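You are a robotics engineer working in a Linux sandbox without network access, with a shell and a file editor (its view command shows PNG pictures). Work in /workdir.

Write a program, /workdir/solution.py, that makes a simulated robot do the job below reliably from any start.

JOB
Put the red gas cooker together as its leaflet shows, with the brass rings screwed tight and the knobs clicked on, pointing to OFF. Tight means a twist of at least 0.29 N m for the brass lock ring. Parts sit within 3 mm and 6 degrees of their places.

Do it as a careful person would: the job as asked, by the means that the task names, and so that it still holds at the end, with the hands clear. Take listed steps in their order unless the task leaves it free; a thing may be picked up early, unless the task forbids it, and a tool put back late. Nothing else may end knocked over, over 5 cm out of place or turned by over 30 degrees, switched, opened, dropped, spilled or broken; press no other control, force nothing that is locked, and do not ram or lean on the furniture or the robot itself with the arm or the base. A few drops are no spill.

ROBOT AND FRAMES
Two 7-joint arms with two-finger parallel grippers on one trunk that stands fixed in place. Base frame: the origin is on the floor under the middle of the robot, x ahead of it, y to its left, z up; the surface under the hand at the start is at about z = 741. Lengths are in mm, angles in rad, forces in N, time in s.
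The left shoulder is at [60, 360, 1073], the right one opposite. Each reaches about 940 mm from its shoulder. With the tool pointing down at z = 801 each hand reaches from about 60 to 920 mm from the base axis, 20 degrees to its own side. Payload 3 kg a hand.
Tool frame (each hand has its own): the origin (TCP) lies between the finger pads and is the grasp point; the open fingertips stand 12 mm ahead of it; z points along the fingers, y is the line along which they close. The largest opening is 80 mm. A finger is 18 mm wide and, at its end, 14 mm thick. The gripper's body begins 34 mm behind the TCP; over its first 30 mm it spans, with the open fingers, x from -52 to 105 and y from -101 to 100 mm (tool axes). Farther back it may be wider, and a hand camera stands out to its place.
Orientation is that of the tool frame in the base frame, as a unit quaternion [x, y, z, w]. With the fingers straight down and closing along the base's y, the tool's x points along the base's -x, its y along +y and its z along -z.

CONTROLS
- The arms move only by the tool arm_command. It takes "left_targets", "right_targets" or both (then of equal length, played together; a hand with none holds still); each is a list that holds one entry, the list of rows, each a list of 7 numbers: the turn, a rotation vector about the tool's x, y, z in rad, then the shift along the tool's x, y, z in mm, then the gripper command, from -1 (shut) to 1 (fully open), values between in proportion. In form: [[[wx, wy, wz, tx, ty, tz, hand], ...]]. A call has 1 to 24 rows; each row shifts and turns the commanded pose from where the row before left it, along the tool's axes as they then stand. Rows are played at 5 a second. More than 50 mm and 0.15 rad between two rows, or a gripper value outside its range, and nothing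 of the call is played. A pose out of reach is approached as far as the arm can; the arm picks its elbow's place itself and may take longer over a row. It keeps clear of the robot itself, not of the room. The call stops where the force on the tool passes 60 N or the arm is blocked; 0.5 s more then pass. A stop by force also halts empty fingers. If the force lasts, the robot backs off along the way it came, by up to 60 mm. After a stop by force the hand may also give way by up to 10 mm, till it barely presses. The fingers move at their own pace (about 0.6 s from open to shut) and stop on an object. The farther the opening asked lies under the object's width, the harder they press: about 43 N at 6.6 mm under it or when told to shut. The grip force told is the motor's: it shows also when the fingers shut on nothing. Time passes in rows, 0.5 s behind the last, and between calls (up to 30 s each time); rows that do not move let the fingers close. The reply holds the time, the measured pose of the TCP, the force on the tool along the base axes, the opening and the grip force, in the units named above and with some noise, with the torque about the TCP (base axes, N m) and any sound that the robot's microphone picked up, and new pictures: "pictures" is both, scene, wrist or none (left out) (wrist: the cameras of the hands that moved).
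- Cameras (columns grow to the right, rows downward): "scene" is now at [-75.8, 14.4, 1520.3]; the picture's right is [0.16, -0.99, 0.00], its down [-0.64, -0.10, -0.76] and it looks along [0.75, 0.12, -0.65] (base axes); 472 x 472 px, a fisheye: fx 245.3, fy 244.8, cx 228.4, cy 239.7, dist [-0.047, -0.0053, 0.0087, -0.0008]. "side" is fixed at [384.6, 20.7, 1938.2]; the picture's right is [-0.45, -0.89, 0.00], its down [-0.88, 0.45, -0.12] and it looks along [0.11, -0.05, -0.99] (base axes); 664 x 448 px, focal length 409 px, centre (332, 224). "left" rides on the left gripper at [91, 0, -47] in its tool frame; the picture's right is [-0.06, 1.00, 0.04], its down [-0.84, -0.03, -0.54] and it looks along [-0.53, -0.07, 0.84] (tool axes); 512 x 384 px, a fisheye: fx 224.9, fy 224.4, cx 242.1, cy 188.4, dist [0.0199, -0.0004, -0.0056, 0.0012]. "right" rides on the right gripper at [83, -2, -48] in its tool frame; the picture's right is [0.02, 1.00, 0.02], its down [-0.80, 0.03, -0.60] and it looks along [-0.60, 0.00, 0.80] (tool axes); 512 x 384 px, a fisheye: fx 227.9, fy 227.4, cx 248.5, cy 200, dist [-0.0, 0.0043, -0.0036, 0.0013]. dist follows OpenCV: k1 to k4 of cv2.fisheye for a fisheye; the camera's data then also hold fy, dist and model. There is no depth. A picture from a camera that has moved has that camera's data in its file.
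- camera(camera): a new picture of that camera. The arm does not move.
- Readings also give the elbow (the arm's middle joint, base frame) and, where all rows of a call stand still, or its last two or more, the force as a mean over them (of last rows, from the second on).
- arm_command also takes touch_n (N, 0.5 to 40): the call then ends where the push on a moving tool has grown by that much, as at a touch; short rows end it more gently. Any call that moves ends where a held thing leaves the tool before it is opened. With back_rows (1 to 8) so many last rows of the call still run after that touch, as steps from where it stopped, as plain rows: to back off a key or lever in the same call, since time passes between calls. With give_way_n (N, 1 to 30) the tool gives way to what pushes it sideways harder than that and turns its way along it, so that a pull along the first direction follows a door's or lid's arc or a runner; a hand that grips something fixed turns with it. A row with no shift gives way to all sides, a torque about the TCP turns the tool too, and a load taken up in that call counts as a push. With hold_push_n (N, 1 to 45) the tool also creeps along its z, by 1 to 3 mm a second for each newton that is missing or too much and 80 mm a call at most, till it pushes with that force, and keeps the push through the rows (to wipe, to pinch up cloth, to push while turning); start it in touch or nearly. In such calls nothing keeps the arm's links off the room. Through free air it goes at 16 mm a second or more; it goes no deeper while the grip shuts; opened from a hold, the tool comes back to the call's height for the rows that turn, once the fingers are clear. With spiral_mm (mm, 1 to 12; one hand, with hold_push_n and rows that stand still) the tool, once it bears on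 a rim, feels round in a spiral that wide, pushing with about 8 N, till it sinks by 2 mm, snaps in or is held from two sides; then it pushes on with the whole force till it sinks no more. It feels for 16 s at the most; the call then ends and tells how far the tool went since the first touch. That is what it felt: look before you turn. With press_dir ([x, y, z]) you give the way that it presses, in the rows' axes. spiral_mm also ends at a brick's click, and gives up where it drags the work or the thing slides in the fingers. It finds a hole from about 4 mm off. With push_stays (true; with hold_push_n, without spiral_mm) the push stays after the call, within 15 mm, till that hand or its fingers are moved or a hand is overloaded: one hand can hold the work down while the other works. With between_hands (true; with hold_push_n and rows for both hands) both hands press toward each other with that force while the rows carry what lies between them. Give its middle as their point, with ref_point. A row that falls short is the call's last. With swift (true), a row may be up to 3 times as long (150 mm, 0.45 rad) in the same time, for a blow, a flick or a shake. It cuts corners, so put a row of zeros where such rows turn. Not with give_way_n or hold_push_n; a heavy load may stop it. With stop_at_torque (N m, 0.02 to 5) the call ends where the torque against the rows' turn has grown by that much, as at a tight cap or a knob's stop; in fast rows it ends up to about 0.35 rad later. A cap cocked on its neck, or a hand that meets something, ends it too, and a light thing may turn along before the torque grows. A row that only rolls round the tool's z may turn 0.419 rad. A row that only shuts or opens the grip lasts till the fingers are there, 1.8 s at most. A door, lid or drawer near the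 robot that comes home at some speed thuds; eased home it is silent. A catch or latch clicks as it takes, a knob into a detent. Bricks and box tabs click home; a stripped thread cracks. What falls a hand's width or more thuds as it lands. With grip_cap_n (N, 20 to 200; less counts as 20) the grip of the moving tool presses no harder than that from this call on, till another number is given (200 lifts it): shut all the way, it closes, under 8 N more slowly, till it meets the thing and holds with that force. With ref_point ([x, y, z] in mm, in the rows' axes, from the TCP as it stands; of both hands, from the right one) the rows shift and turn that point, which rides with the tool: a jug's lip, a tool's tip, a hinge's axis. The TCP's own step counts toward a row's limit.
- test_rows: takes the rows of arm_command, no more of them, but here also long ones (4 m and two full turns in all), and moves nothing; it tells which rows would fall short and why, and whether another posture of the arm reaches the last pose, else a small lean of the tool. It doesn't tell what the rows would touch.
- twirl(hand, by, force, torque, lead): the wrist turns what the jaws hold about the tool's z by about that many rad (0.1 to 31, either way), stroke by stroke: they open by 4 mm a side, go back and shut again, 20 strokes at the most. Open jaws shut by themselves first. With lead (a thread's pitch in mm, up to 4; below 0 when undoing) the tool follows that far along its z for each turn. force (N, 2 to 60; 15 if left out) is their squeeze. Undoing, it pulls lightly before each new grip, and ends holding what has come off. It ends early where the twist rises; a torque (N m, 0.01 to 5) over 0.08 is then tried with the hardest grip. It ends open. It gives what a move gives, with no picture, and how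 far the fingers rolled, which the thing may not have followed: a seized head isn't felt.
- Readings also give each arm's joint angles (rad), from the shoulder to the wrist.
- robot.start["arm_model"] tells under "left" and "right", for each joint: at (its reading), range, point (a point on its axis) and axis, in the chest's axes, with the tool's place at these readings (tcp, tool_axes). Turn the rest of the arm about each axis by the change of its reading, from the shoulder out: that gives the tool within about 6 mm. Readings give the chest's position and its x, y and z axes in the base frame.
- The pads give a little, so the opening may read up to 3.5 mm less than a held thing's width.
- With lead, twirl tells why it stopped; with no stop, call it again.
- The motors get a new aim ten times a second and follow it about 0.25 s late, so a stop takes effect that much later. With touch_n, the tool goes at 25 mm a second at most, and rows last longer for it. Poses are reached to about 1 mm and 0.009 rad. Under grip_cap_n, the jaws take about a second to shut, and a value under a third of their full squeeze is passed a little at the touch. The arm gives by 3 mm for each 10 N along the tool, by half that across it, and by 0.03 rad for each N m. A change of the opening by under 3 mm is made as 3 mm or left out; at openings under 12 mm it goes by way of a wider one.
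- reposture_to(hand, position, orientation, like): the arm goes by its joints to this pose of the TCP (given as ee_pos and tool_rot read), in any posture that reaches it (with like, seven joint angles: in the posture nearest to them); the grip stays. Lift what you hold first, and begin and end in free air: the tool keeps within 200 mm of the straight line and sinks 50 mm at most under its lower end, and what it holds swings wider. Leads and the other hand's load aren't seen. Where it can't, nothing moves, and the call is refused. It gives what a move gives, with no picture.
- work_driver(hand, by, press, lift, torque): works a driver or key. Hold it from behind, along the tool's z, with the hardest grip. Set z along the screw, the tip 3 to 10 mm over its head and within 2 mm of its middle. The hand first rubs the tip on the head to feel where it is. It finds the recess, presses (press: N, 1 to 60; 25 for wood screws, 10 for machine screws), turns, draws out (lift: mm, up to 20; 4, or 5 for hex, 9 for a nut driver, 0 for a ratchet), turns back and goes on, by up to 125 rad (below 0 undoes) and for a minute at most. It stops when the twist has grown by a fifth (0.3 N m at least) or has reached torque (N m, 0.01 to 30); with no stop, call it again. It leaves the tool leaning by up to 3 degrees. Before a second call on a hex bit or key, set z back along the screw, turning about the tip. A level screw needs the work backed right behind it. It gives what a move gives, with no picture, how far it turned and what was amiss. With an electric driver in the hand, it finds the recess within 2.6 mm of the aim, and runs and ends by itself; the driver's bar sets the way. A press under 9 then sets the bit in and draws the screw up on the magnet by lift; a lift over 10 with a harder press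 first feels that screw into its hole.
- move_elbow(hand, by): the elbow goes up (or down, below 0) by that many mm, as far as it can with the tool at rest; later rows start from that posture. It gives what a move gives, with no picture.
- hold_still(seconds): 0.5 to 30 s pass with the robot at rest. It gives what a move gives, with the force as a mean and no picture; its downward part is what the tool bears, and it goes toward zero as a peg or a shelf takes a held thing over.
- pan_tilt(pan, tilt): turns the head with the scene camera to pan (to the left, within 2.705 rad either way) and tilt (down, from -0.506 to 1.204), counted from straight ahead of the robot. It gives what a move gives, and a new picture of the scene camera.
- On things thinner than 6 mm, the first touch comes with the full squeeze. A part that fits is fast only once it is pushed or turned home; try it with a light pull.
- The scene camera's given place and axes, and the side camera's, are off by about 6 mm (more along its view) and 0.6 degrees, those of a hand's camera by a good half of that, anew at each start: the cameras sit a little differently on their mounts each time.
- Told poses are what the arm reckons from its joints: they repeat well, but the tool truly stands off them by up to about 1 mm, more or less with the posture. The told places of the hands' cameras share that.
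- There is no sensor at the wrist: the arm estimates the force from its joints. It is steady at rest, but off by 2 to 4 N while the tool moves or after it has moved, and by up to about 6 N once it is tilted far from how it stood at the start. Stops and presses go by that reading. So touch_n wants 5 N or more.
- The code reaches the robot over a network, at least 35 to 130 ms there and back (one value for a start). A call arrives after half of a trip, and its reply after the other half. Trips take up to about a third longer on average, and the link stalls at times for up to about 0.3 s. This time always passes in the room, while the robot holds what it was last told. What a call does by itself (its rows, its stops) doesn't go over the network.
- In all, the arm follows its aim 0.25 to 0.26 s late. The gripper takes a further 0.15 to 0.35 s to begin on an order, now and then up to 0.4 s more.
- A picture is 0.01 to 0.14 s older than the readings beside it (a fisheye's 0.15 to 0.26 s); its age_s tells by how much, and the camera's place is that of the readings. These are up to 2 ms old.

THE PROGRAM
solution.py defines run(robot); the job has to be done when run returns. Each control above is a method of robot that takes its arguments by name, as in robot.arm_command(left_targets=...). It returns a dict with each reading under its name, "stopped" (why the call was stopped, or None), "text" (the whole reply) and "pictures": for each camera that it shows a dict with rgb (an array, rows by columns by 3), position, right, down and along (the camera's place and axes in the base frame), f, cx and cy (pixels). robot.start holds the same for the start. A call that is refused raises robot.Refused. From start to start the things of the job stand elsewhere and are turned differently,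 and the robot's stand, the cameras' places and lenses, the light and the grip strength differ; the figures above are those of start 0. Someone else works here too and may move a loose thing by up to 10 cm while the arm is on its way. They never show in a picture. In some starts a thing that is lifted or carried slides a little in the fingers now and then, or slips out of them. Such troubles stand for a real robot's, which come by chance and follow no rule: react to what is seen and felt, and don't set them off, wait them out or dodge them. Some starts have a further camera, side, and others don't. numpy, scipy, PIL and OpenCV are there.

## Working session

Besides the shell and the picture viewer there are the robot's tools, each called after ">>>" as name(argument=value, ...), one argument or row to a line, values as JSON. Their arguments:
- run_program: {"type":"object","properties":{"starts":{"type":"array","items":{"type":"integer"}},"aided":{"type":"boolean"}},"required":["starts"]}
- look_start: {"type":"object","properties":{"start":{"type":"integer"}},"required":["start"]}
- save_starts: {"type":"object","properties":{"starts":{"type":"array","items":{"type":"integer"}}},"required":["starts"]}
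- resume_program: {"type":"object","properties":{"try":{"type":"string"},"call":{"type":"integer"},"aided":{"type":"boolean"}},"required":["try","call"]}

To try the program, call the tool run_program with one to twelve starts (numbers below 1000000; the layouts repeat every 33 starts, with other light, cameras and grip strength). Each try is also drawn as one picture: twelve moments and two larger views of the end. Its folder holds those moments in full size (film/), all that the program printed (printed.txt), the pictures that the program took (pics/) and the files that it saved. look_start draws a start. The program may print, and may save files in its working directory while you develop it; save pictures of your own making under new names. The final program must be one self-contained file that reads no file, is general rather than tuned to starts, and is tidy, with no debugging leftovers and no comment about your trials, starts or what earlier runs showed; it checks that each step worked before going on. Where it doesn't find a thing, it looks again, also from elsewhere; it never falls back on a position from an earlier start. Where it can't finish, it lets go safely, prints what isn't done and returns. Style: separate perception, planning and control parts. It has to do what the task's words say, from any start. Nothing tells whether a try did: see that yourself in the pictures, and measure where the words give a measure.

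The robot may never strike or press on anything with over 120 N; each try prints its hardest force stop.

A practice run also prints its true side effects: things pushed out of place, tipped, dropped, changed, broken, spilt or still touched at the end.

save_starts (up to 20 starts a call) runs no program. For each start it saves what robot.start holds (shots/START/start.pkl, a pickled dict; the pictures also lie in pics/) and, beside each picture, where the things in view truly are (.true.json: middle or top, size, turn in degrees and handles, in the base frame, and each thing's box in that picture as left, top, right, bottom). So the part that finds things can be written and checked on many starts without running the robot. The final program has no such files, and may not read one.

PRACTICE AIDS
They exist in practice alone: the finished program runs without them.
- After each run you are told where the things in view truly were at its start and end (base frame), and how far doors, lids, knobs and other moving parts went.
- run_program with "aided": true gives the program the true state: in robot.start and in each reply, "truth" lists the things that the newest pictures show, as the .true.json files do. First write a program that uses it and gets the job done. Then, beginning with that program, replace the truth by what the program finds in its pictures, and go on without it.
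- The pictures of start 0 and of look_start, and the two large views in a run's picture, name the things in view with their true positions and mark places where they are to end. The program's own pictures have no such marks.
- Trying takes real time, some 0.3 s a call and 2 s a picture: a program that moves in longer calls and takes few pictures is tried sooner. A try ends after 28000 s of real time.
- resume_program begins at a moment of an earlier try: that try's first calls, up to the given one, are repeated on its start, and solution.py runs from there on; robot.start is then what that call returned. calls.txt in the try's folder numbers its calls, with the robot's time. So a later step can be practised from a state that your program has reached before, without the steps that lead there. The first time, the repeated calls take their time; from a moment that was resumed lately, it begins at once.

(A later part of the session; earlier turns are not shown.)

```bash
cd /workdir && cat src/c_perception.py
```

```text
# ======================================================================================================
# Perception
# ======================================================================================================


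@dataclass
class Shot:
    """A picture of a hand camera, with the state of that hand."""
    side: str
    picture: dict
    tool: np.ndarray
    opening: float


class View:
    """A shot, made ready for measuring. mount is the correction of the camera's told place."""

    def __init__(self, shot, mount=None):
        self.shot = shot
        self.lens = picture = shot.picture
        told = np.eye(4)
        told[:3, :3] = Rotation.from_matrix(np.c_[picture["right"], picture["down"], picture["along"]]).as_matrix()
        told[:3, 3] = picture["position"]
        self.from_base = (np.eye(4) if mount is None else mount) @ np.linalg.inv(told)
        self.position = np.linalg.inv(self.from_base)[:3, 3]
        self.image = cv2.GaussianBlur(np.asarray(picture["rgb"], np.float32), (0, 0), 0.7)
        self.edges = edge_field(self.image)
        lit = cv2.medianBlur(np.asarray(picture["rgb"], np.uint8).max(2), 5) > 12
        self.clear = np.zeros(lit.shape, np.uint8)
        if lit.any():
            cv2.fillConvexPoly(self.clear, cv2.convexHull(cv2.findNonZero(lit.astype(np.uint8))), 1)
        self.clear = cv2.erode(self.clear, np.ones((9, 9)), borderValue=0)
        blocks = hand_blocks(shot.opening)
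        for points in (np.r_[blocks[0], blocks[2]], np.r_[blocks[1], blocks[3]]):
            self.hide(apply(shot.tool, points), 14 if mount is None else 2)
        for y in range(-100, 100, 20):
            self.hide(apply(shot.tool, block((-20, y, -90), (24, y + 20, -36), 50)), 14 if mount is None else 2)

    def hide(self, points, margin=2):
        """Leaves out the pixels that a body covers."""
        hull = cv2.convexHull(np.round(self.project(points)).astype(np.int32))
        cv2.fillConvexPoly(self.clear, hull, 0)
        cv2.polylines(self.clear, [hull], True, 0, 2 * margin)

    def blurred(self, width):
        """The view with wider edges, and without the fine ones."""
        view = copy.copy(self)
        view.edges = edge_field(cv2.GaussianBlur(self.image, (0, 0), width), 1.5)
        return view

    def pixels(self, points):
        """Where points of the camera's frame show."""
        lens = self.lens
        off_axis = np.maximum(np.hypot(points[..., 0], points[..., 1]), 1e-9)
        angle = np.arctan2(off_axis, points[..., 2])
        if lens.get("model") == "fisheye":
            bent = angle * np.polyval([*lens["dist"][::-1], 1], np.minimum(angle, 1.6) ** 2)
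        else:
            bent = np.tan(np.minimum(angle, 1.4))
        focal = [lens["f"], lens.get("fy", lens["f"])]
        return points[..., :2] * (bent / off_axis)[..., None] * focal + [lens["cx"], lens["cy"]]

    def project(self, points):
        return self.pixels(apply(self.from_base, points))

    def trace(self, outline, frames):
        """An outline's pixels, their normals, which of them face the camera and which are in clear view."""
        turn = np.swapaxes(frames[..., :3, :3], -1, -2)
        points = apply(frames, outline[:, 0])
        pixels = self.pixels(points)
        normals = unit(self.pixels(points + 0.1 * outline[:, 1] @ turn) - pixels)[..., ::-1] * [1, -1]
        facing = np.all([np.einsum("...i,...i", outline[:, i] @ turn, points) < 0 for i in (2, 3)], 0)
        return pixels, normals, facing, facing & (sample(self.clear, pixels, cv2.INTER_NEAREST) > 0)

    def match(self, outline, frames):
        """How well an outline lies on the picture's edges at each frame (up to 1), and how much of it shows."""
        pixels, normals, facing, shown = self.trace(outline, self.from_base @ frames)
        edges = sample(self.edges, pixels)
        nx, ny = normals[..., 0], normals[..., 1]
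        agreement = ((edges[..., 0] * (nx * nx - ny * ny) + edges[..., 1] * 2 * nx * ny) * shown).sum(-1)
        count, whole = shown.sum(-1), np.maximum(facing.sum(-1), 1)
        return agreement / np.maximum(count, 0.2 * whole), count / whole

    def worth(self, outline, frame):
        return self.match(outline, frame)[1] ** 2 * self.nearness(frame[:3, 3])

    def nearness(self, points):
        """A weight that favours points seen from near by and from above."""
        sight = self.position - points
        return (100 * sight[..., 2] / (sight ** 2).sum(-1)) ** 2

    def edge_offsets(self, pixels, normals, reach):
        """How far along its normal the strongest edge near each pixel lies, and whether there is one."""
        steps = np.arange(-reach - 0.5, reach + 0.51, 0.25)
        profile = sample(self.image, pixels[:, None] + steps[:, None] * normals[:, None], cv2.INTER_CUBIC)
        slope = np.linalg.norm(profile[:, 4:] - profile[:, :-4], axis=2)
        before, at, after = slope[:, :-2], slope[:, 1:-1], slope[:, 2:]
        steps = steps[3:-3]
        peaks = np.where((at >= before) & (at > after) & (at > 4), at / (1 + 2 * (steps / reach) ** 2), 0)
        best = np.arange(len(pixels)), peaks.argmax(1)
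        bend = np.minimum(before[best] - 2 * at[best] + after[best], -1e-6)
        return steps[best[1]] + 0.125 * (before[best] - after[best]) / bend, peaks[best] > 0


def edge_field(image, coarseness=1):
    """For each pixel, the direction across its edge as a doubled angle, of length 0 (no edge) to 1."""
    dx, dy = (cv2.Sobel(image, cv2.CV_32F, *order, scale=1 / 8) for order in ((1, 0), (0, 1)))
    mean = np.full((1, 3), 1 / 3)
    xx, xy, yy = (cv2.GaussianBlur(cv2.transform(p, mean), (0, 0), 0.6) for p in (dx * dx, dx * dy, dy * dy))
    faint = coarseness * (1.2 + 0.018 * cv2.GaussianBlur(cv2.transform(image, mean), (0, 0), 2))
    return np.dstack([xx - yy, 2 * xy]) / (xx + yy + faint ** 2)[..., None]


def sample(image, pixels, method=cv2.INTER_LINEAR):
    rows = pixels.reshape(-1, pixels.shape[-2], 2).astype(np.float32)
    return cv2.remap(image, rows, None, method).reshape(pixels.shape[:-1] + image.shape[2:])


def fit_outline(outline, views, frames_of, guess, spread, reaches, start=None):
    """Adjusts numbers x, known as guess +- spread, till the outline lies on the edges of all the views.

    frames_of(x) gives the outline's frame in each camera's axes; reaches are the search widths in pixels.
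    """
    x = np.array(guess if start is None else start, float)
    spread = np.asarray(spread, float)
    for reach in reaches:
        frames = frames_of(x)
        changes = np.array([(frames_of(x + step) - frames) / 1e-3 for step in np.diag(1e-3 * spread)])
        slopes, gaps = [], []
        for i, view in enumerate(views):
            pixels, normals, _, shown = view.trace(outline, frames[i])
            offsets, found = view.edge_offsets(pixels, normals, reach)
            points = apply(frames[i], outline[:, 0])
            pull = np.stack([((view.pixels(points + step) - pixels) * normals).sum(1) / 0.01
                             for step in 0.01 * np.eye(3)], 1)
            slopes.append((apply(changes[:, i], outline[:, 0]) * pull).sum(2).T[shown & found])
            gaps.append(offsets[shown & found])
        slopes, gaps = np.concatenate(slopes), np.concatenate(gaps)
        step = np.zeros(len(x))
        for _ in range(4):
            weighted = slopes.T / (1 + ((gaps - slopes @ step) / (0.3 * reach)) ** 2)
            step = np.linalg.solve(weighted @ slopes + np.eye(len(x)), weighted @ gaps - (x - guess) / spread)
        x += step * spread
    return x


def match_all(outline, views, frames):
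    """The match of an outline over several views; near and steep views count most."""
    total, weights = 0, 1e-9
    for view in views:
        quality, shown = view.match(outline, frames)
        weight = shown ** 2 * view.nearness(frames[..., :3, 3])
        total, weights = total + weight * quality, weights + weight
    return total / weights


def match_many(outline, views, frames):
    sparse = outline[::min(1 + len(outline) // 150, 3)]
    return np.concatenate([match_all(sparse, views, frames[i:i + 500]) for i in range(0, len(frames), 500)])


def track(outline, views, frame, offsets, spread):
    """Finds an outline near a frame: tries the offsets, then fits. Gives the frame and its match."""
    quality = match_many(outline, views, frame @ motion(offsets))
    cameras = np.array([view.from_base for view in views])
    x = fit_outline(outline, views, lambda x: cameras @ frame @ motion(x), np.zeros(6), spread,
                    (3, 2.5, 2, 1.5, 1.5), offsets[quality.argmax()])
    frame = frame @ motion(x)
    return frame, float(match_all(outline, views, frame))


class Plan:
    """A grid over the table, for looking at it from above."""
    STEP = 2.5
    POINTS = np.stack(np.meshgrid(np.arange(200, 1100, STEP), np.arange(-760, 760, STEP), indexing="ij"), -1)

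    @classmethod
    def of(cls, view, z):
        """The view as if all of it lay at height z, and how much it is worth at each point."""
        points = np.dstack([cls.POINTS, np.full(cls.POINTS.shape[:2], z)])
        pixels = view.project(points)
        worth = view.nearness(points) * (unit(view.position - points)[..., 2] > 0.5)
        return sample(view.image, pixels), (worth * sample(view.clear, pixels, cv2.INTER_NEAREST)).astype(np.float32)


def spot_cooker(views, z, marks):
    """The rough frame and size of the cooker, from the largest red oblong at height z and its marks, or None."""
    votes, total = 0, 1e-6
    for view in views:
        image, worth = Plan.of(view, z)
        red, green, blue = np.moveaxis(image, 2, 0)
        votes, total = votes + worth * ((red > 1.8 * green + 8) & (red > 1.2 * blue)), total + worth
    mask = cv2.morphologyEx((votes > 0.6 * total).astype(np.uint8), cv2.MORPH_OPEN, np.ones((3, 3)))
    contours = cv2.findContours(mask, cv2.RETR_EXTERNAL, cv2.CHAIN_APPROX_SIMPLE)[0]
    cv2.drawContours(mask, contours, -1, 1, -1)
    mask = cv2.morphologyEx(mask, cv2.MORPH_OPEN, cv2.getStructuringElement(cv2.MORPH_ELLIPSE, (17, 17)))
    contours = cv2.findContours(mask, cv2.RETR_EXTERNAL, cv2.CHAIN_APPROX_NONE)[0]
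    if not contours:
        return None
    columns, rows = max(contours, key=cv2.contourArea)[:, 0].T
    centre, sizes, yaw = cv2.minAreaRect(Plan.POINTS[rows, columns].astype(np.float32))
    ratios = np.sort(sizes) / (2 * COOKER_HALF)
    if np.abs(ratios - 1).max() > 0.25:
        return None
    frame, size = upright([*centre, z], wrap(yaw + 90 * (sizes[0] > sizes[1]), 180)), ratios[1]
    outline = sized(marks, size)
    offsets = lattice(span(27, 3), span(18, 3), span(14, 7), [0], [0], span(4.5, 1.5))
    for view in sorted(views, key=lambda view: -view.worth(outline, frame))[:3]:
        found, quality = track(outline, [view], frame, offsets, [20, 20, 20, 0.3, 0.3, 4])
        if quality > 0.5:
            return upright([*found[:2, 3], z], yaw_of(found)), size
    return None


def calibrate(views, frame, size):
    """Fits the cooker's frame and size and both cameras' mounts to views of the bare cooker."""
    def scaled(k):
        return np.diag([k, k, k, 1])

    def placed(x, shifts):
        return motion(np.c_[shifts, 0 * shifts]) @ upright(x[:3], x[3]) @ scaled(x[4])

    def mounts_of(x):
        return dict(zip(SIDES, motion(x[5:17].reshape(2, 6))))

    def frames_of(x):
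        mounts = mounts_of(x)
        return np.array([mounts[v.shot.side] @ v.from_base for v in views]) @ placed(x, x[17:].reshape(-1, 3))

    views = [view for view in views if unit(view.position - frame[:3, 3])[2] > 0.55
             and view.match(COOKER_OUTLINE, frame)[1] > 0.5]
    shifts = lattice(span(15, 2.5), span(15, 2.5), span(18, 6))
    trials = []
    for yaw in yaw_of(frame) + span(1, 1):
        x = np.r_[frame[:3, 3], yaw, size]
        quality = np.array([view.match(COOKER_OUTLINE[::3], placed(x, shifts))[0] for view in views])
        trials.append((quality.max(1).mean(), np.r_[x, np.zeros(12), shifts[quality.argmax(1)].ravel()]))
    start = max(trials, key=lambda trial: trial[0])[1]
    spread = [30, 30, 0.3, 5, 0.1] + [3, 3, 5, 0.4, 0.4, 0.4] * 2 + [0.3] * 3 * len(views)
    x = fit_outline(COOKER_OUTLINE, views, frames_of, np.r_[start[:17], 0 * start[17:]], spread,
                    (3, 3, 2.5, 2, 2, 1.5, 1.5, 1.5), start)
    quality = [view.match(COOKER_OUTLINE, np.linalg.inv(view.from_base) @ seen)[0]
               for view, seen in zip(views, frames_of(x))]
    return upright(x[:3], x[3]), x[4], mounts_of(x), float(np.median(quality))


def rim_maps(views, table, size, kinds):
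    """For each kind of part, how well its circles show at each point of the plan."""
    maps = {}
    for height, group in itertools.groupby(sorted(kinds, key=lambda kind: kind.rims), lambda kind: kind.rims[0]):
        edges, total = 0, 1e-4
        for view in views:
            image, worth = Plan.of(view, table + size * height)
            worth = cv2.erode(worth, np.ones((3, 3)))[..., None]
            edges, total = edges + worth * edge_field(image, 2), total + worth
        for kind in group:
            reach = int(size * kind.radius / Plan.STEP) + 4
            rows, columns = Plan.STEP * np.mgrid[-reach:reach + 1, -reach:reach + 1]
            rim = sum(np.exp(-((np.hypot(rows, columns) - size * radius) / 2) ** 2) for radius in kind.rims[1:])
            doubled = 2 * np.arctan2(rows, columns)
            maps[kind] = sum(cv2.filter2D((edges / total)[..., i], -1, rim * wave(doubled) / rim.sum())
                             for i, wave in enumerate((np.cos, np.sin)))
    return maps


def has_colour(views, kind, size, frame):
    """Whether what lies at this frame has the kind's colour, judged against what is round it."""
    body = np.concatenate([circle(share * kind.radius, kind.rims[0])[:, 0] for share in (0.8, 0.9)])
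    ground = np.concatenate([circle(kind.radius + gap, 0)[:, 0] for gap in (12, 20)])
    tones, weights = [], []
    for view in views:
        own, around = (np.median(sample(view.image, view.project(apply(frame, size * points))), 0)
                       for points in (body, ground))
        tones.append(np.log((own + 6) / (around + 6)))
        weights.append(view.worth(sized(kind.outline, size), frame) + 1e-12)
    red, green, blue = np.average(tones, 0, np.sqrt(weights))
    seen = "brass" if (red + green) / 2 - blue > 0.26 else "black" if green < -0.48 else "steel"
    return kind.colour in (seen, "any")


def pointer_yaw(views, size, frame):
    """The turn, from this frame, at which a knob's white pointer stands out most."""
    yaws = np.arange(0.0, 360, 3)
    spots = size * np.array([[x, y, KNOB.height] for y in (0, -4, 4) for x in (5, 8, 11, 13)])
    lanes = apply(frame @ motion(yaws[:, None] * [0, 0, 0, 0, 0, 1]), spots)
    contrast = 0
    for view in views:
        light = np.sqrt(sample(view.image, view.project(lanes)).min(-1)).reshape(-1, 3, 4)
        weight = view.worth(sized(KNOB.outline, size), frame)
        contrast = contrast + weight * (light[:, 0] - light[:, 1:].max(1)).mean(1)
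    return yaws[np.argmax(contrast)]


def locate(views, kind, size, frame, reach):
    """Finds an upright part within reach of a frame, turned any way. Gives its frame and its match."""
    outline = sized(kind.outline, size)
    shifts = span(reach, 1.5 if kind.radius < 40 else 2)
    spread = [10, 10, 0.3, 0.01, 0.01, 100 if kind.period else 0.01]
    if kind is KNOB:
        frame, _ = track(sized(KNOB_SKIRT, size), views, frame, lattice(shifts, shifts, *[[0]] * 4), spread[:5] + [0.01])
        frame = frame @ upright([0, 0, 0], pointer_yaw(views, size, frame))
        return track(outline, views, frame, np.zeros((1, 6)), spread)
    yaws = span(kind.period / 2, 3) if kind.period else [0]
    return track(outline, views, frame, lattice(shifts, shifts, [0], [0], [0], yaws), spread)


def search_any_way_up(views, kind, size, spot, tilts):
    """Finds a part that lies any way up near a spot, on the ground there or on something. Gives frame and match."""
    random = np.random.default_rng(0)
    foot = upright([0, 0, -size * kind.height / 2])
    outline = moved(sized(all_round(kind), size), foot)
    count = 5000 if kind.barrel else 24000
    angles = random.uniform([0, tilts[0], 0], [360, tilts[1], 360], (count, 3))
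    frames = motion(np.c_[np.zeros((count, 3)), Rotation.from_euler("ZYZ", angles, True).as_rotvec(degrees=True)])
    lowest = apply(frames @ foot, corners(kind, size)[::3])[..., 2].min(1)
    frames[:, :3, 3] = spot + np.c_[random.normal(0, 0.3 * kind.radius, (count, 2)),
                                    random.uniform(-25, 25, count).clip(0) - lowest]
    coarse = [view.blurred(1 + kind.radius / 40) for view in views]
    for stage, jitter in ((coarse, 4), (coarse, 3), (coarse, 2), (views, 1.2), (views, 0)):
        best = frames[np.argsort(-match_many(outline, stage, frames))[:80]]
        jitter *= np.r_[1, 1, 1.5, [90 / kind.radius] * 3]
        frames = np.r_[best, np.repeat(best, 15, 0) @ motion(random.normal(0, 1, (1200, 6)) * jitter)]
    frame, quality = track(outline, views, frames[0], np.zeros((1, 6)), [5, 5, 5, 15, 15, 15])
    return frame @ foot, quality


def find_leaflet(views, cooker, table):
    """The frame and size of the leaflet; if it does not show clearly, a larger one in its stead."""
    behind = cooker @ upright([125, 0, table - cooker[2, 3]])
    views = sorted(views, key=lambda view: -view.worth(LEAFLET_OUTLINE, behind))[:4]
    offsets = lattice(span(30, 5), span(80, 4), [0], [0], [0], span(7.5, 2.5))
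    trials = [(*track(sized(LEAFLET_OUTLINE, size), views, behind, offsets, [50, 50, 0.1, 0.01, 0.01, 10]), size)
              for size in 1 + span(0.075, 0.025)]
    frame, quality, size = max(trials, key=lambda trial: trial[1])
    return (frame, size) if quality > 0.45 else (behind @ upright([-20, 0, 0]), 1.25)


@dataclass(eq=False)
class Part:
    kind: Kind
    frame: np.ndarray
    state: str = "loose"                          # loose, held or fitted
    side: str = ""                                # the burner that it is fitted to


class Scene:
    """What is known of the things on the table, and the ways to bring that up to date."""
    GOOD_MATCH = 0.5

    def __init__(self, cooker, size, mounts):
        self.cooker, self.size, self.mounts = cooker, size, mounts
        self.table = cooker[2, 3] - size * COOKER_HEIGHT
        self.parts = []
        self.leaflet = None
        self.clutter = np.zeros(Plan.POINTS.shape[:2], bool)

    def view(self, shot):
        return View(shot, self.mounts[shot.side])

    def outline(self, kind):
        return sized(kind.outline, self.size)

    def missing(self):
        return Counter(kind for kind, _ in PLACES) - Counter(part.kind for part in self.parts)

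    def loose(self, kind):
        return [part for part in self.parts if part.kind is kind and part.state == "loose"]

    def seat(self, kind, side):
        """The frame that a part is to end in."""
        place = (SPINDLES if kind is KNOB else BURNERS)[side]
        seat = self.cooker @ upright(self.size * np.r_[place, kind.seat], 45 if kind is STAND else 0)
        for part in self.parts:
            if kind.family == "cover" and part.kind.family == "spreader" and part.side == side:
                seat[:2, 3] += 0.7 * (part.frame[:2, 3] - seat[:2, 3])
        return seat

    def on_cooker(self, points, margin=0.0):
        local = (points[..., :2] - self.cooker[:2, 3]) @ self.cooker[:2, :2]
        return (np.abs(local) < self.size * COOKER_HALF + margin).all(-1)

    def taken(self, points, margin):
        """Whether points lie on the cooker or a known part, or within a margin of one."""
        taken = self.on_cooker(points, margin)
        for part in self.parts:
            taken |= np.linalg.norm(points[..., :2] - part.frame[:2, 3], axis=-1) < self.size * part.kind.radius + margin
        return taken

    def take_stock(self, views):
        """Forgets the loose parts that have gone from their places, then looks for all that are missing."""
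        for part in [part for part in self.parts if part.state == "loose"]:
            outline = self.outline(part.kind)
            good = [view for view in views if view.worth(outline, part.frame) > 0.03]
            if good and match_all(outline, good, part.frame) < 0.3:
                self.parts.remove(part)
        found = []
        for kind, strength in rim_maps(views, self.table, self.size, self.missing()).items():
            peaks = (strength == cv2.dilate(strength, np.ones((9, 9)))) & (strength > 0.25)
            peaks &= ~self.taken(Plan.POINTS, 0.7 * self.size * kind.radius)
            frames = (upright([*point, self.table]) for point in Plan.POINTS[peaks][np.argsort(-strength[peaks])][:60])
            for frame in itertools.islice((f for f in frames if has_colour(views, kind, self.size, f)), 7):
                found.append((kind, *locate(views, kind, self.size, frame, 3)))
        for kind, frame, quality in sorted(found, key=lambda entry: -entry[2]):
            if (quality > self.GOOD_MATCH + 0.08 and self.missing()[kind]
                    and not self.taken(frame[:3, 3], 0.7 * self.size * kind.radius)):
                self.parts.append(Part(kind, frame))

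    def map_surroundings(self, views):
        """Notes the leaflet, and where the table is not bare: other things, and the table's edges."""
        self.leaflet = find_leaflet(views, self.cooker, self.table)
        edges, total = 0, 1e-4
        for view in views:
            image, worth = Plan.of(view, self.table + 6)
            edges, total = edges + worth * np.linalg.norm(edge_field(image, 2), axis=2), total + worth
        busy = ((edges > 0.45 * total) & ~self.taken(Plan.POINTS, 16)).astype(np.uint8)
        busy = cv2.morphologyEx(busy, cv2.MORPH_OPEN, np.ones((2, 2)))
        self.clutter = cv2.dilate(cv2.morphologyEx(busy, cv2.MORPH_CLOSE, np.ones((9, 9))), np.ones((3, 3))) > 0

    def hide_part(self, view, kind, frame):
        for piece in solids(kind):
            view.hide(apply(frame, self.size * piece))

    def move_cooker(self, frame):
        for part in self.parts:
            if part.state != "held" and self.on_cooker(part.frame[:3, 3]):
                part.frame = frame @ np.linalg.inv(self.cooker) @ part.frame
        self.cooker = frame

    def update_cooker(self, shot, held=None):
        """Measures anew where the cooker stands; held is the kind and frame of a part that blocks the view."""
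        view = self.view(shot)
        for part in self.parts:
            if part.state == "fitted" and part.kind not in (BOWL, RING):
                self.hide_part(view, part.kind, part.frame)
        if held:
            self.hide_part(view, *held)
        outline = sized(COOKER_OUTLINE, self.size)
        for shift, yaw in ((5, 1.5), (15, 4.5)):
            offsets = lattice(span(shift, 2.2), span(shift, 2.2), [0], [0], [0], span(yaw, 1.15))
            frame, quality = track(outline, [view], self.cooker, offsets, [100, 100, 0.3, 0.01, 0.01, 30])
            if quality > self.GOOD_MATCH - 0.05:
                self.move_cooker(frame)
                return True
        return False

    def find_cooker(self, views):
        """Finds the cooker in the views of a survey, wherever it has got to."""
        def measured():
            best = sorted(views, key=lambda view: -view.worth(SOCKET_OUTLINE, self.cooker))[:2]
            return any(self.update_cooker(view.shot) for view in best)

        if not measured():
            spotted = spot_cooker(views, self.cooker[2, 3], SOCKET_OUTLINE)
            if spotted:
                self.move_cooker(spotted[0])
                measured()

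    def update_part(self, shot, part):
        """Measures a loose part from close by. False if it is no longer there."""
        views = [self.view(shot)]
        frame, quality = locate(views, part.kind, self.size, part.frame, 7)
        if quality > self.GOOD_MATCH - 0.05:
            part.frame = frame
        return quality > self.GOOD_MATCH - 0.05

    def held_frame(self, shot, kind, expected):
        """Where a part sits in the hand, as a frame in the tool's axes; None if it does not show."""
        in_tool, view = moved(self.outline(kind), expected), self.view(shot)
        loose = 3 if kind is BOWL else 0.3
        best = None
        for slide, swing in ((1, 2), (8, 16)):
            offsets = lattice(span(slide, 1), [0], span(slide, 1), span(2, 1) if kind is BOWL else [0], span(swing, 2), [0])
            spread = [slide, loose, slide, loose, swing, loose]
            frame, quality = track(in_tool, [view], shot.tool, offsets, spread)
            if quality > (best[1] + 0.1 if best else 0.4):
                best = np.linalg.inv(shot.tool) @ frame @ expected, quality
            if quality > 0.7:
                break
        return best[0] if best else None

    def frame_at_seat(self, shot, kind, side):
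        """The frame of a part that lies on or near its seat; None if none shows there."""
        outline, view, seat = self.outline(kind), self.view(shot), self.seat(kind, side)
        best = None
        for shift, tilt in ((2, 0), (10, 16)):
            shifts, tilts = span(shift, 1 + shift / 10), span(tilt, 8)
            offsets = lattice(shifts, shifts, np.arange(0, tilt + 1, 5), tilts, tilts, [0])
            spread = [5, 5, 0.5 + tilt / 3, 0.5 + tilt / 3, 0.5 + tilt / 3, 10 if kind.period else 0.01]
            frame, quality = track(outline, [view], seat, offsets, spread)
            if quality > (best[1] + 0.15 if best else 0.4):
                best = frame, quality
            if quality > 0.6:
                break
        return best[0] if best else None
```

```bash
cd /workdir && cat src/d_planning.py src/e_control.py
```

```text
# ======================================================================================================
# Planning
# ======================================================================================================

SHOULDER = np.array([60.0, 360.0, 1073.0])
UPPER_ARM, FOREARM, HAND_LENGTH, WRIST_OFFSET = 326.0, 393.0, 207.0, 88.0


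def shoulder(side):
    return SHOULDER * [1, SIDES[side], 1]


def bearing(side, points):
    """The azimuth of points as seen from a shoulder."""
    way = np.asarray(points)[..., :2] - shoulder(side)[:2]
    return np.degrees(np.arctan2(way[..., 1], way[..., 0]))


def wound(side, tools):
    """The poses with their azimuths wound into the range of that arm's wrist."""
    tools = np.array(tools, float)
    middle = bearing(side, tools) + 135 * SIDES[side]
    tools[..., 3] = middle + wrap(tools[..., 3] - middle)
    return tools


def ramp(value, easy, limit):
    return np.maximum((value - easy) / (limit - easy), 0)


def strain(side, tools):
    """How awkward poses are for an arm: 0 is easy, and from 1 on they are out of its range."""
    along = tool_frame(tools)[..., :3, 2]
    flange = tools[..., :3] - HAND_LENGTH * along
    outward = unit((flange - shoulder(side)) * [1, 1, 0])
    forward = (outward * along).sum(-1)
    wrist = flange - shoulder(side) - WRIST_OFFSET * unit(outward - forward[..., None] * along)
    reach = np.linalg.norm(wrist, axis=-1)
    at_wrist = np.arccos(np.clip((reach ** 2 + FOREARM ** 2 - UPPER_ARM ** 2) / (2 * reach * FOREARM), -1, 1))
    bend = 78 - np.degrees(at_wrist - np.arcsin(wrist[..., 2] / reach) + np.arctan2(forward, -along[..., 2]))
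    twist = SIDES[side] * (tools[..., 3] - bearing(side, flange))
    sideways = np.abs(np.cross(outward, along)[..., 2])
    return np.max([ramp(reach, 660, 714), ramp(reach, 340, 260), ramp(bend, 10, -26), ramp(twist, 5, -18),
                   ramp(twist, 260, 288), ramp(sideways, 0.15, 0.65), ramp(-SIDES[side] * flange[..., 1], 0, 280)], 0)


@dataclass
class Grip:
    tool: np.ndarray                              # the tool's pose in the part's frame
    width: float                                  # of what is between the pads
    opening: float
    cost: float

    def poses(self, side, frame, yaws):
        """The tool's poses for a part that stands at the frame's place with these yaws."""
        frames = motion([[*frame[:3, 3], 0, 0, yaw] for yaw in yaws])
        angles = self.tool[3:] + np.outer(yaws, [1, 0, 0])
        return wound(side, np.c_[apply(frames, [self.tool[:3]])[:, 0], angles])


# The wall of a bowl slopes, so the hand rolls while it takes it up: the fingertips' radius and height, and the roll.
BOWL_PINCH = [(52.8, 6.6, 14), (52.8, 9, 26), (52.8, 27, 36)]
BOWL_LEVEL = (52.6, 8.3, 40)


def bowl_pose(size, way, radius, height, roll):
    tool = pose([-size * radius, 0, size * height], -90 * way, 0, roll * way)
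    return shifted(tool, -FINGERTIP * tool_frame(tool)[:3, 2])


def grips(kind, size):
    """The ways to hold a kind of part."""
    def over(height, lean):
        return height + FINGERTIP * np.cos(np.radians(lean)) + 9 * abs(np.sin(np.radians(lean)))

    if kind is BOWL:
        return [Grip(bowl_pose(size, way, *BOWL_LEVEL), 2.5, 17, 0) for way in (-1, 1)]
    if kind is KNOB:
        by_ridge = [Grip(pose([0, 0, over(14.6 * size + 2, lean)], azimuth, lean), 11.5 * size, 28, lean / 100)
                    for azimuth in (0, 180) for lean in (0, 12, 22, 32)]
        return by_ridge + [Grip(pose([0, 0, over(4, 22)], azimuth, 22), 32 * size, 48, 0.9)
                           for azimuth in (-135, -90, -45, 45, 90, 135)]
    if kind is STAND:
        return [Grip(pose([-43 * size, 0, over(54.5 * size - 6, lean)], azimuth, lean), 6 * size, 26,
                     abs(lean - 22) / 150 + azimuth / 600)
                for azimuth, leans in ((0, (0, 12, 22, 32)), (180, (0, -12, -25))) for lean in leans]
    width = 2 * size * kind.radius
    heights = {"ring": [4], "spreader": [3, 10], "cover": [2]}[kind.family]
    return [Grip(pose([0, 0, over(height, lean)], 0, lean), width, min(width + 15, 80), (abs(lean - 22) + 3 * height) / 100)
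            for height in heights for lean in (0, 12, 22, 30, 38)]


def hull(kind):
    """A part as upright tubes: the foot of each, its inner and outer radius, and its height."""
    if kind is STAND:
        legs = [(*foot, 0, -50, 9, kind.height) for foot in 67 * np.r_[np.eye(2), -np.eye(2)]]
        return legs + [(0, 0, 0, -50, kind.radius, 24), (0, 0, 0, -50, 58, kind.height)]
    return [(0, 0, 0, 53 if kind is BOWL else -50, kind.radius, kind.height)]


class Obstacles:
    """The things that the hand has to keep clear of, as simple shapes."""

    def __init__(self, scene, ignored=()):
        self.scene = scene
        posts = [(*socket, 0, -50, 8, 6) for socket in SOCKETS]
        posts += [(*spindle, 0, -50, 6, SPINDLE_HEIGHT) for spindle in SPINDLES.values()]
        things = [(scene.cooker, posts)] + [(part.frame, hull(part.kind)) for part in scene.parts if part not in ignored]
        self.tubes = [(apply(frame, [tube[:3]])[0], *tube[3:])
                      for frame, tubes in things for tube in scene.size * np.array(tubes)]
        self.clutter = Plan.STEP * cv2.distanceTransform((~scene.clutter).astype(np.uint8), cv2.DIST_L2, 3).clip(0, 200)

    def to_things(self, points):
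        """The distance of each point from the nearest part, post or the leaflet."""
        frame, size = self.scene.leaflet
        x, y, z = np.moveaxis(apply(np.linalg.inv(frame), points), -1, 0)
        depth, half, height = size * LEAFLET_CORNER
        gaps = np.max([(z * depth - x * height) / np.hypot(depth, height), np.abs(y) - half, z - height], 0) - 14
        for foot, inner, outer, height in self.tubes:
            radius = np.hypot(points[..., 0] - foot[0], points[..., 1] - foot[1])
            gaps = np.minimum(gaps, np.maximum(np.maximum(radius - outer, inner - radius), points[..., 2] - foot[2] - height))
        return gaps

    def to_cooker(self, points):
        local = apply(np.linalg.inv(self.scene.cooker), points)
        return np.maximum((np.abs(local[..., :2]) - self.scene.size * COOKER_HALF).max(-1), local[..., 2])

    def to_clutter(self, points):
        cells = (points[..., :2] - Plan.POINTS[0, 0]) / Plan.STEP
        return np.maximum(sample(self.clutter, cells[..., ::-1]), points[..., 2] - self.scene.table - 45)

    def crowding(self, tools, opening):
        """How near the hand comes to things at these poses: 0 is well clear, and from 1 on it may touch."""
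        blocks = hand_blocks(opening)
        pads, rest = (apply(tool_frame(tools), np.concatenate(points)) for points in (blocks[:2], blocks[2:]))
        points = np.concatenate([pads, rest], -2)
        beside_cooker = np.where(self.scene.on_cooker(tools), np.inf, self.to_cooker(pads).min(-1))
        gap = np.min([self.to_things(points).min(-1), self.to_cooker(rest).min(-1), beside_cooker,
                      rest[..., 2].min(-1) - self.scene.table + 4], 0)
        return np.maximum(ramp(gap, 14, 2.5), ramp(self.to_clutter(points).min(-1), 14, -3))


@dataclass
class Transfer:
    """A way to take a part from where it lies to a goal."""
    side: str
    grip: Grip
    pick: np.ndarray
    place: np.ndarray
    cost: float


def bowl_pinch(size, grip, pick):
    """The poses by which a bowl is taken up, from the pose that would hold it level where it lies."""
    bowl = tool_frame(pick) @ np.linalg.inv(tool_frame(grip.tool))
    steps = [bowl_pose(size, np.sign(grip.tool[5]), *step) for step in BOWL_PINCH]
    return np.array([tool_pose(bowl @ tool_frame(step), pick[3]) for step in steps])


def burden(*measures):
    """A cost from measures that are 0 when all is well and 1 at their limits."""
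    return np.where(np.max(measures, 0) < 1, np.sum(np.square(measures), 0), np.inf)


@contextmanager
def supposing(part, frame):
    """Lets a part stand elsewhere for a while, to plan what comes after."""
    true_frame, part.frame = part.frame, frame
    yield
    part.frame = true_frame


class Planner:
    def __init__(self, scene):
        self.scene = scene

    def obstacles(self, part):
        """The obstacles for work on a part: neither it nor what it is stacked on counts."""
        stacked = [other for other in self.scene.parts if other.state == "fitted" and part.kind is not KNOB
                   and other.kind.family in ("ring", "spreader", "cover")]
        return Obstacles(self.scene, [part] + stacked)

    def holds(self, part, side, grip, frame, obstacles, lifting, any_yaw=False):
        """The best few poses, each with its cost, for holding a part that stands at this frame."""
        period = 10 if any_yaw else part.kind.period or 10
        tools = grip.poses(side, frame, yaw_of(frame) + np.arange(0, 360, period))
        strains = np.maximum(strain(side, tools), strain(side, shifted(tools, 110 * UP)))
        tools, strains = tools[strains < 1], strains[strains < 1]
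        if not len(tools):
            return []
        if part.kind is BOWL and (lifting or any_yaw):
            pinches = np.array([bowl_pinch(self.scene.size, grip, tool) for tool in tools])
            strains = np.maximum(strains, strain(side, pinches[:, 0]))
            crowding = np.max([obstacles.crowding(pinches[:, i], opening)
                               for i, opening in enumerate((grip.opening, 3, 3))], 0)
        elif part.kind is BOWL:
            crowding = obstacles.crowding(shifted(tools, 3 * UP), 8)
        else:
            crowding = obstacles.crowding(tools, grip.opening if lifting else grip.width + 10)
        costs = burden(strains, crowding)
        return [(tools[i], costs[i]) for i in np.argsort(costs)[:5:2] if np.isfinite(costs[i])]

    def transfers(self, part, goal, fitting=True):
        """The ways to move a part to a goal, best first."""
        obstacles, found = self.obstacles(part), []
        for side, grip in itertools.product(SIDES, grips(part.kind, self.scene.size)):
            places = self.holds(part, side, grip, goal, obstacles, False, not fitting)
            picks = self.holds(part, side, grip, part.frame, obstacles, True) if places else []
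            for (pick, pick_cost), (place, place_cost) in itertools.product(picks, places):
                cost = grip.cost + pick_cost + place_cost + abs(pick[3] - place[3]) / 1500
                found.append(Transfer(side, grip, pick, place, cost))
        return sorted(found, key=lambda transfer: transfer.cost)

    def first_move(self, places):
        """The part to begin with and the side that it goes to, so that a step's open places are filled most easily."""
        def cost(part, side):
            return min([transfer.cost for transfer in self.transfers(part, self.scene.seat(part.kind, side))] + [5])

        moves = [(part, side) for kind, side in places for part in self.scene.loose(kind)]
        totals = []
        for part, side in moves if len(moves) > 1 else []:
            totals.append(cost(part, side))
            with supposing(part, self.scene.seat(part.kind, side)):
                totals[-1] += 1.01 * sum(cost(*move) for move in moves if move[0] is not part and move[1] != side)
        return moves[np.argmin(totals) if totals else 0]

    def free_spots(self, part):
        """Places on the bare table between the arms where a part can be set down, roomiest first."""
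        scene, obstacles = self.scene, self.obstacles(part)
        spots = lattice(np.arange(400, 681, 20), np.arange(-260, 261, 20), [scene.table])
        room = np.min([obstacles.to_things(spots), obstacles.to_cooker(spots), obstacles.to_clutter(spots)], 0)
        room -= scene.size * part.kind.radius
        worth = np.where(room > 8, np.minimum(room, 45) - 0.08 * np.linalg.norm(spots[:, :2] - [520, 0], axis=1), -np.inf)
        while np.isfinite(worth.max()):
            spot = spots[worth.argmax()]
            yield spot
            worth[np.linalg.norm(spots - spot, axis=1) < 70] = -np.inf

    def relays(self, part, seat):
        """The ways to move a part to a free place from which it can go to its seat, best first."""
        found = []
        for spot in itertools.islice(self.free_spots(part), 4):
            for turn in (0, -40, 40) if part.kind.period else (0,):
                goal = upright(spot, yaw_of(seat) + turn)
                with supposing(part, goal):
                    onward = self.transfers(part, seat)
                for transfer in self.transfers(part, goal, fitting=False)[:3] if onward else []:
                    transfer.cost += onward[0].cost
                    found.append(transfer)
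        return sorted(found, key=lambda transfer: transfer.cost)

    def strokes(self, ring, azimuths):
        """The ways to turn a ring on its tube, best first. Each stroke turns clockwise from pick to place."""
        obstacles, found = self.obstacles(ring), []
        for side, grip in itertools.product(SIDES, grips(RING, self.scene.size)):
            tools = grip.poses(side, self.scene.seat(RING, ring.side), np.arange(0, 360, 5))
            tools = tools[np.argsort(-tools[:, 3])]
            costs = burden(strain(side, tools), 0.9 * obstacles.crowding(tools, grip.width + 10))
            options = []
            for first, count in itertools.product(range(len(tools)), (7, 9, 12, 15, 18, 24, 30)):
                if first + count < len(tools):
                    cost = costs[first:first + count + 1].max() + 15 / count + abs(tools[first, 3] - azimuths[side]) / 1500
                    options.append(Transfer(side, grip, tools[first], tools[first + count], cost))
            found.append(min(options, key=lambda stroke: stroke.cost))
        return sorted((stroke for stroke in found if np.isfinite(stroke.cost)), key=lambda stroke: stroke.cost)

    def way_over(self, start, goal, hanging):
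        """A way from one pose to another that passes over everything, with a load hanging that far down."""
        scene = self.scene
        way = [start, goal]
        for i, end in ((1, start), (-1, goal)):
            behind = (end[:2] - scene.cooker[:2, 3]) @ scene.cooker[:2, 0] - 20
            if behind > 10 and np.linalg.norm(goal[:2] - start[:2]) > 100:
                way.insert(i, shifted(end, -behind * scene.cooker[:3, 0]))
        track = between(way, 30, 360)[:, :2]
        tops = [scene.table + 45] + [scene.cooker[2, 3] + scene.size * TUBE_HEIGHT] * int(scene.on_cooker(track, 170).any())
        tops += [part.frame[2, 3] + scene.size * part.kind.height for part in scene.parts if part.state != "held"
                 and np.linalg.norm(track - part.frame[:2, 3], axis=1).min() < 170 + part.kind.radius]
        hand = np.concatenate(hand_blocks(80))
        dip = max(hanging, *(tool[2] - apply(tool_frame(tool), hand)[:, 2].min() for tool in (start, goal)))
        height = max(tops) + dip + 30
        return [shifted(tool, max(height - tool[2], 0) * UP) for tool in way] + [goal]


def within_reach(side, tool):
    """The pose, drawn toward the shoulder as far as the arm needs."""
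    for _ in range(60):
        if strain(side, tool) < 0.6 or np.linalg.norm(tool[:2] - shoulder(side)[:2]) < 600:
            break
        tool = shifted(tool, 10 * unit((shoulder(side) - tool[:3]) * [1, 1, 0]))
    return tool


def rest_pose(side):
    return pose([430, 480 * SIDES[side], 1060], 180 * SIDES[side])


SURVEY_SHIFTS = [(0, 0, 0), (30, 45, -30), (-10, -45, -15)]


def survey_poses(side):
    """Poses from which a hand's camera sees its half of the table."""
    sign = SIDES[side]
    return [pose([x, y * sign, 1030], azimuth * sign)
            for x, y, azimuth in ((470, 400, 180), (470, 100, 180), (720, 120, 170), (760, 380, 180))]


def calibration_poses(side, cooker):
    """Poses from which a hand's camera sees the cooker's top from three sides."""
    sign = SIDES[side]
    spot = apply(cooker, [[-15, 30 * sign, 0]])[0]
    back = unit((shoulder(side) - spot) * [1, 1, 0])
    return [within_reach(side, pose(spot + height * UP + retreat * back, bearing(side, spot) + turn * sign, lean))
            for turn, lean, height, retreat in ((180, 0, 150, 0), (90, 0, 150, 0), (15, 30, 135, 70))]


def feeling_pose(cooker):
    """A hand, and its pose with the fingertips on a bare spot of the cooker's top."""
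    poses = {side: pose(apply(cooker, [[-70, 120 * sign, FINGERTIP]])[0], 150 * sign) for side, sign in SIDES.items()}
    return min(poses.items(), key=lambda entry: np.linalg.norm(entry[1][:3] - shoulder(entry[0])))


# ======================================================================================================
# Control
# ======================================================================================================

SOFT_GRIP, FULL_GRIP = 26, 200
TOUCH = 8


class Trouble(Exception):
    """Something did not go as it should."""


class Arm:
    """One arm with its hand and camera. aim is the pose that it was last told."""

    def __init__(self, robot, side):
        self.robot, self.side, self.reply = robot, side, robot.start
        self.opening = 80.0
        self.heard = ""
        self.aim = self.wound_pose()

    def read(self, name):
        return np.array(self.reply[f"{self.side}_{name}"], float)

    def frame(self):
        return motion(np.r_[self.read("ee_pos"), Rotation.from_quat(self.read("tool_rot")).as_rotvec(degrees=True)])

    def pose(self):
        return tool_pose(self.frame(), self.aim[3])

    def wound_pose(self):
        joints = np.degrees(self.read("joint angles"))
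        return tool_pose(self.frame(), SIDES[self.side] * (180 + joints[6] - joints[0] - joints[2]))

    def width(self):
        return float(self.read("grip_width"))

    def rows(self, way, step, turn):
        frames = tool_frame(between([self.aim, *way], step, turn))
        steps = np.linalg.inv(frames[:-1]) @ frames[1:]
        turns = Rotation.from_matrix(steps[:, :3, :3]).as_rotvec()
        return np.c_[turns, steps[:, :3, 3], np.full(len(steps), self.opening / 40 - 1)].tolist()

    def reaches(self, *way):
        turning = np.abs(np.diff([self.aim, *way], axis=0))[:, 3:].sum()
        rows = self.rows(way, 1000, max(20, turning / (23 - len(way))))
        try:
            return "every row is in reach" in self.robot.test_rows(**{self.side + "_targets": [rows]})["text"]
        except self.robot.Refused:
            return False

    def play(self, rows, **options):
        """Plays rows. Gives the reason if the robot stopped early."""
        for first in range(0, len(rows), 24):
            try:
                self.reply = self.robot.arm_command(**{self.side + "_targets": [rows[first:first + 24]]}, **options)
            except self.robot.Refused as refusal:
                self.aim = self.wound_pose()
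                raise Trouble(f"a move was refused: {refusal}") from refusal
            self.heard += " ".join(line for line in self.reply["text"].splitlines() if line.startswith("heard"))
            if self.reply["stopped"]:
                self.aim = self.wound_pose()
                if "left the tool" in self.reply["stopped"]:
                    raise Trouble(f"a part slipped out of the {self.side} hand")
                break
        return self.reply["stopped"]

    def move(self, *way, step=40, turn=8, **options):
        """Moves along the way. Gives the reason if the robot stopped early."""
        rows, self.aim = self.rows(way, step, turn), way[-1]
        return self.play(rows, **options)

    def travel(self, *way, **options):
        """Moves through free air and comes to rest. The next move makes up for what this one missed by."""
        for _ in range(2):
            stopped = self.move(*way, way[-1], **options)
            if stopped:
                raise Trouble(f"the {self.side} arm was stopped: {stopped}")
            self.aim, way = self.pose(), way[-1:]
            if np.abs(self.aim - way[0]).max() < 4:
                return
        raise Trouble(f"the {self.side} arm fell short of a pose")

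    def feel(self, *way, step=2.5, force=TOUCH):
        """Moves slowly till the end of the way or a touch. Gives how far over the end it stopped."""
        self.move(*way, step=step, touch_n=force)
        return self.pose()[2] - way[-1][2]

    def feel_round(self):
        """Bears down lightly and feels round in a small spiral till the held part sinks in."""
        down = -self.frame()[2, :3]
        self.move(self.aim, self.aim, hold_push_n=TOUCH, spiral_mm=3.5, press_dir=down.tolist())
        self.aim = self.pose()

    def grip(self, opening, force=FULL_GRIP):
        self.opening = min(opening, 80)
        self.move(self.aim, grip_cap_n=force)

    def shot(self):
        picture = self.robot.camera(camera=self.side)["pictures"][self.side]
        return Shot(self.side, picture, self.frame(), self.width())

    def straighten(self):
        """Brings the elbow back over the line from the shoulder to the hand, if it has swung far aside."""
        joints = self.read("joint angles")
        if abs(joints[2]) > 0.7 or abs(joints[4]) > 0.5:
            swing = SIDES[self.side] * np.radians(bearing(self.side, self.aim))
            like = [swing, joints[1], 0, joints[3], 0, 1.1, swing + np.radians(SIDES[self.side] * self.aim[3] - 180)]
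            with suppress(self.robot.Refused):
                self.reply = self.robot.reposture_to(hand=self.side, position=self.read("ee_pos").tolist(),
                                                     orientation=self.read("tool_rot").tolist(), like=[*map(float, like)])
            self.aim = self.wound_pose()
```

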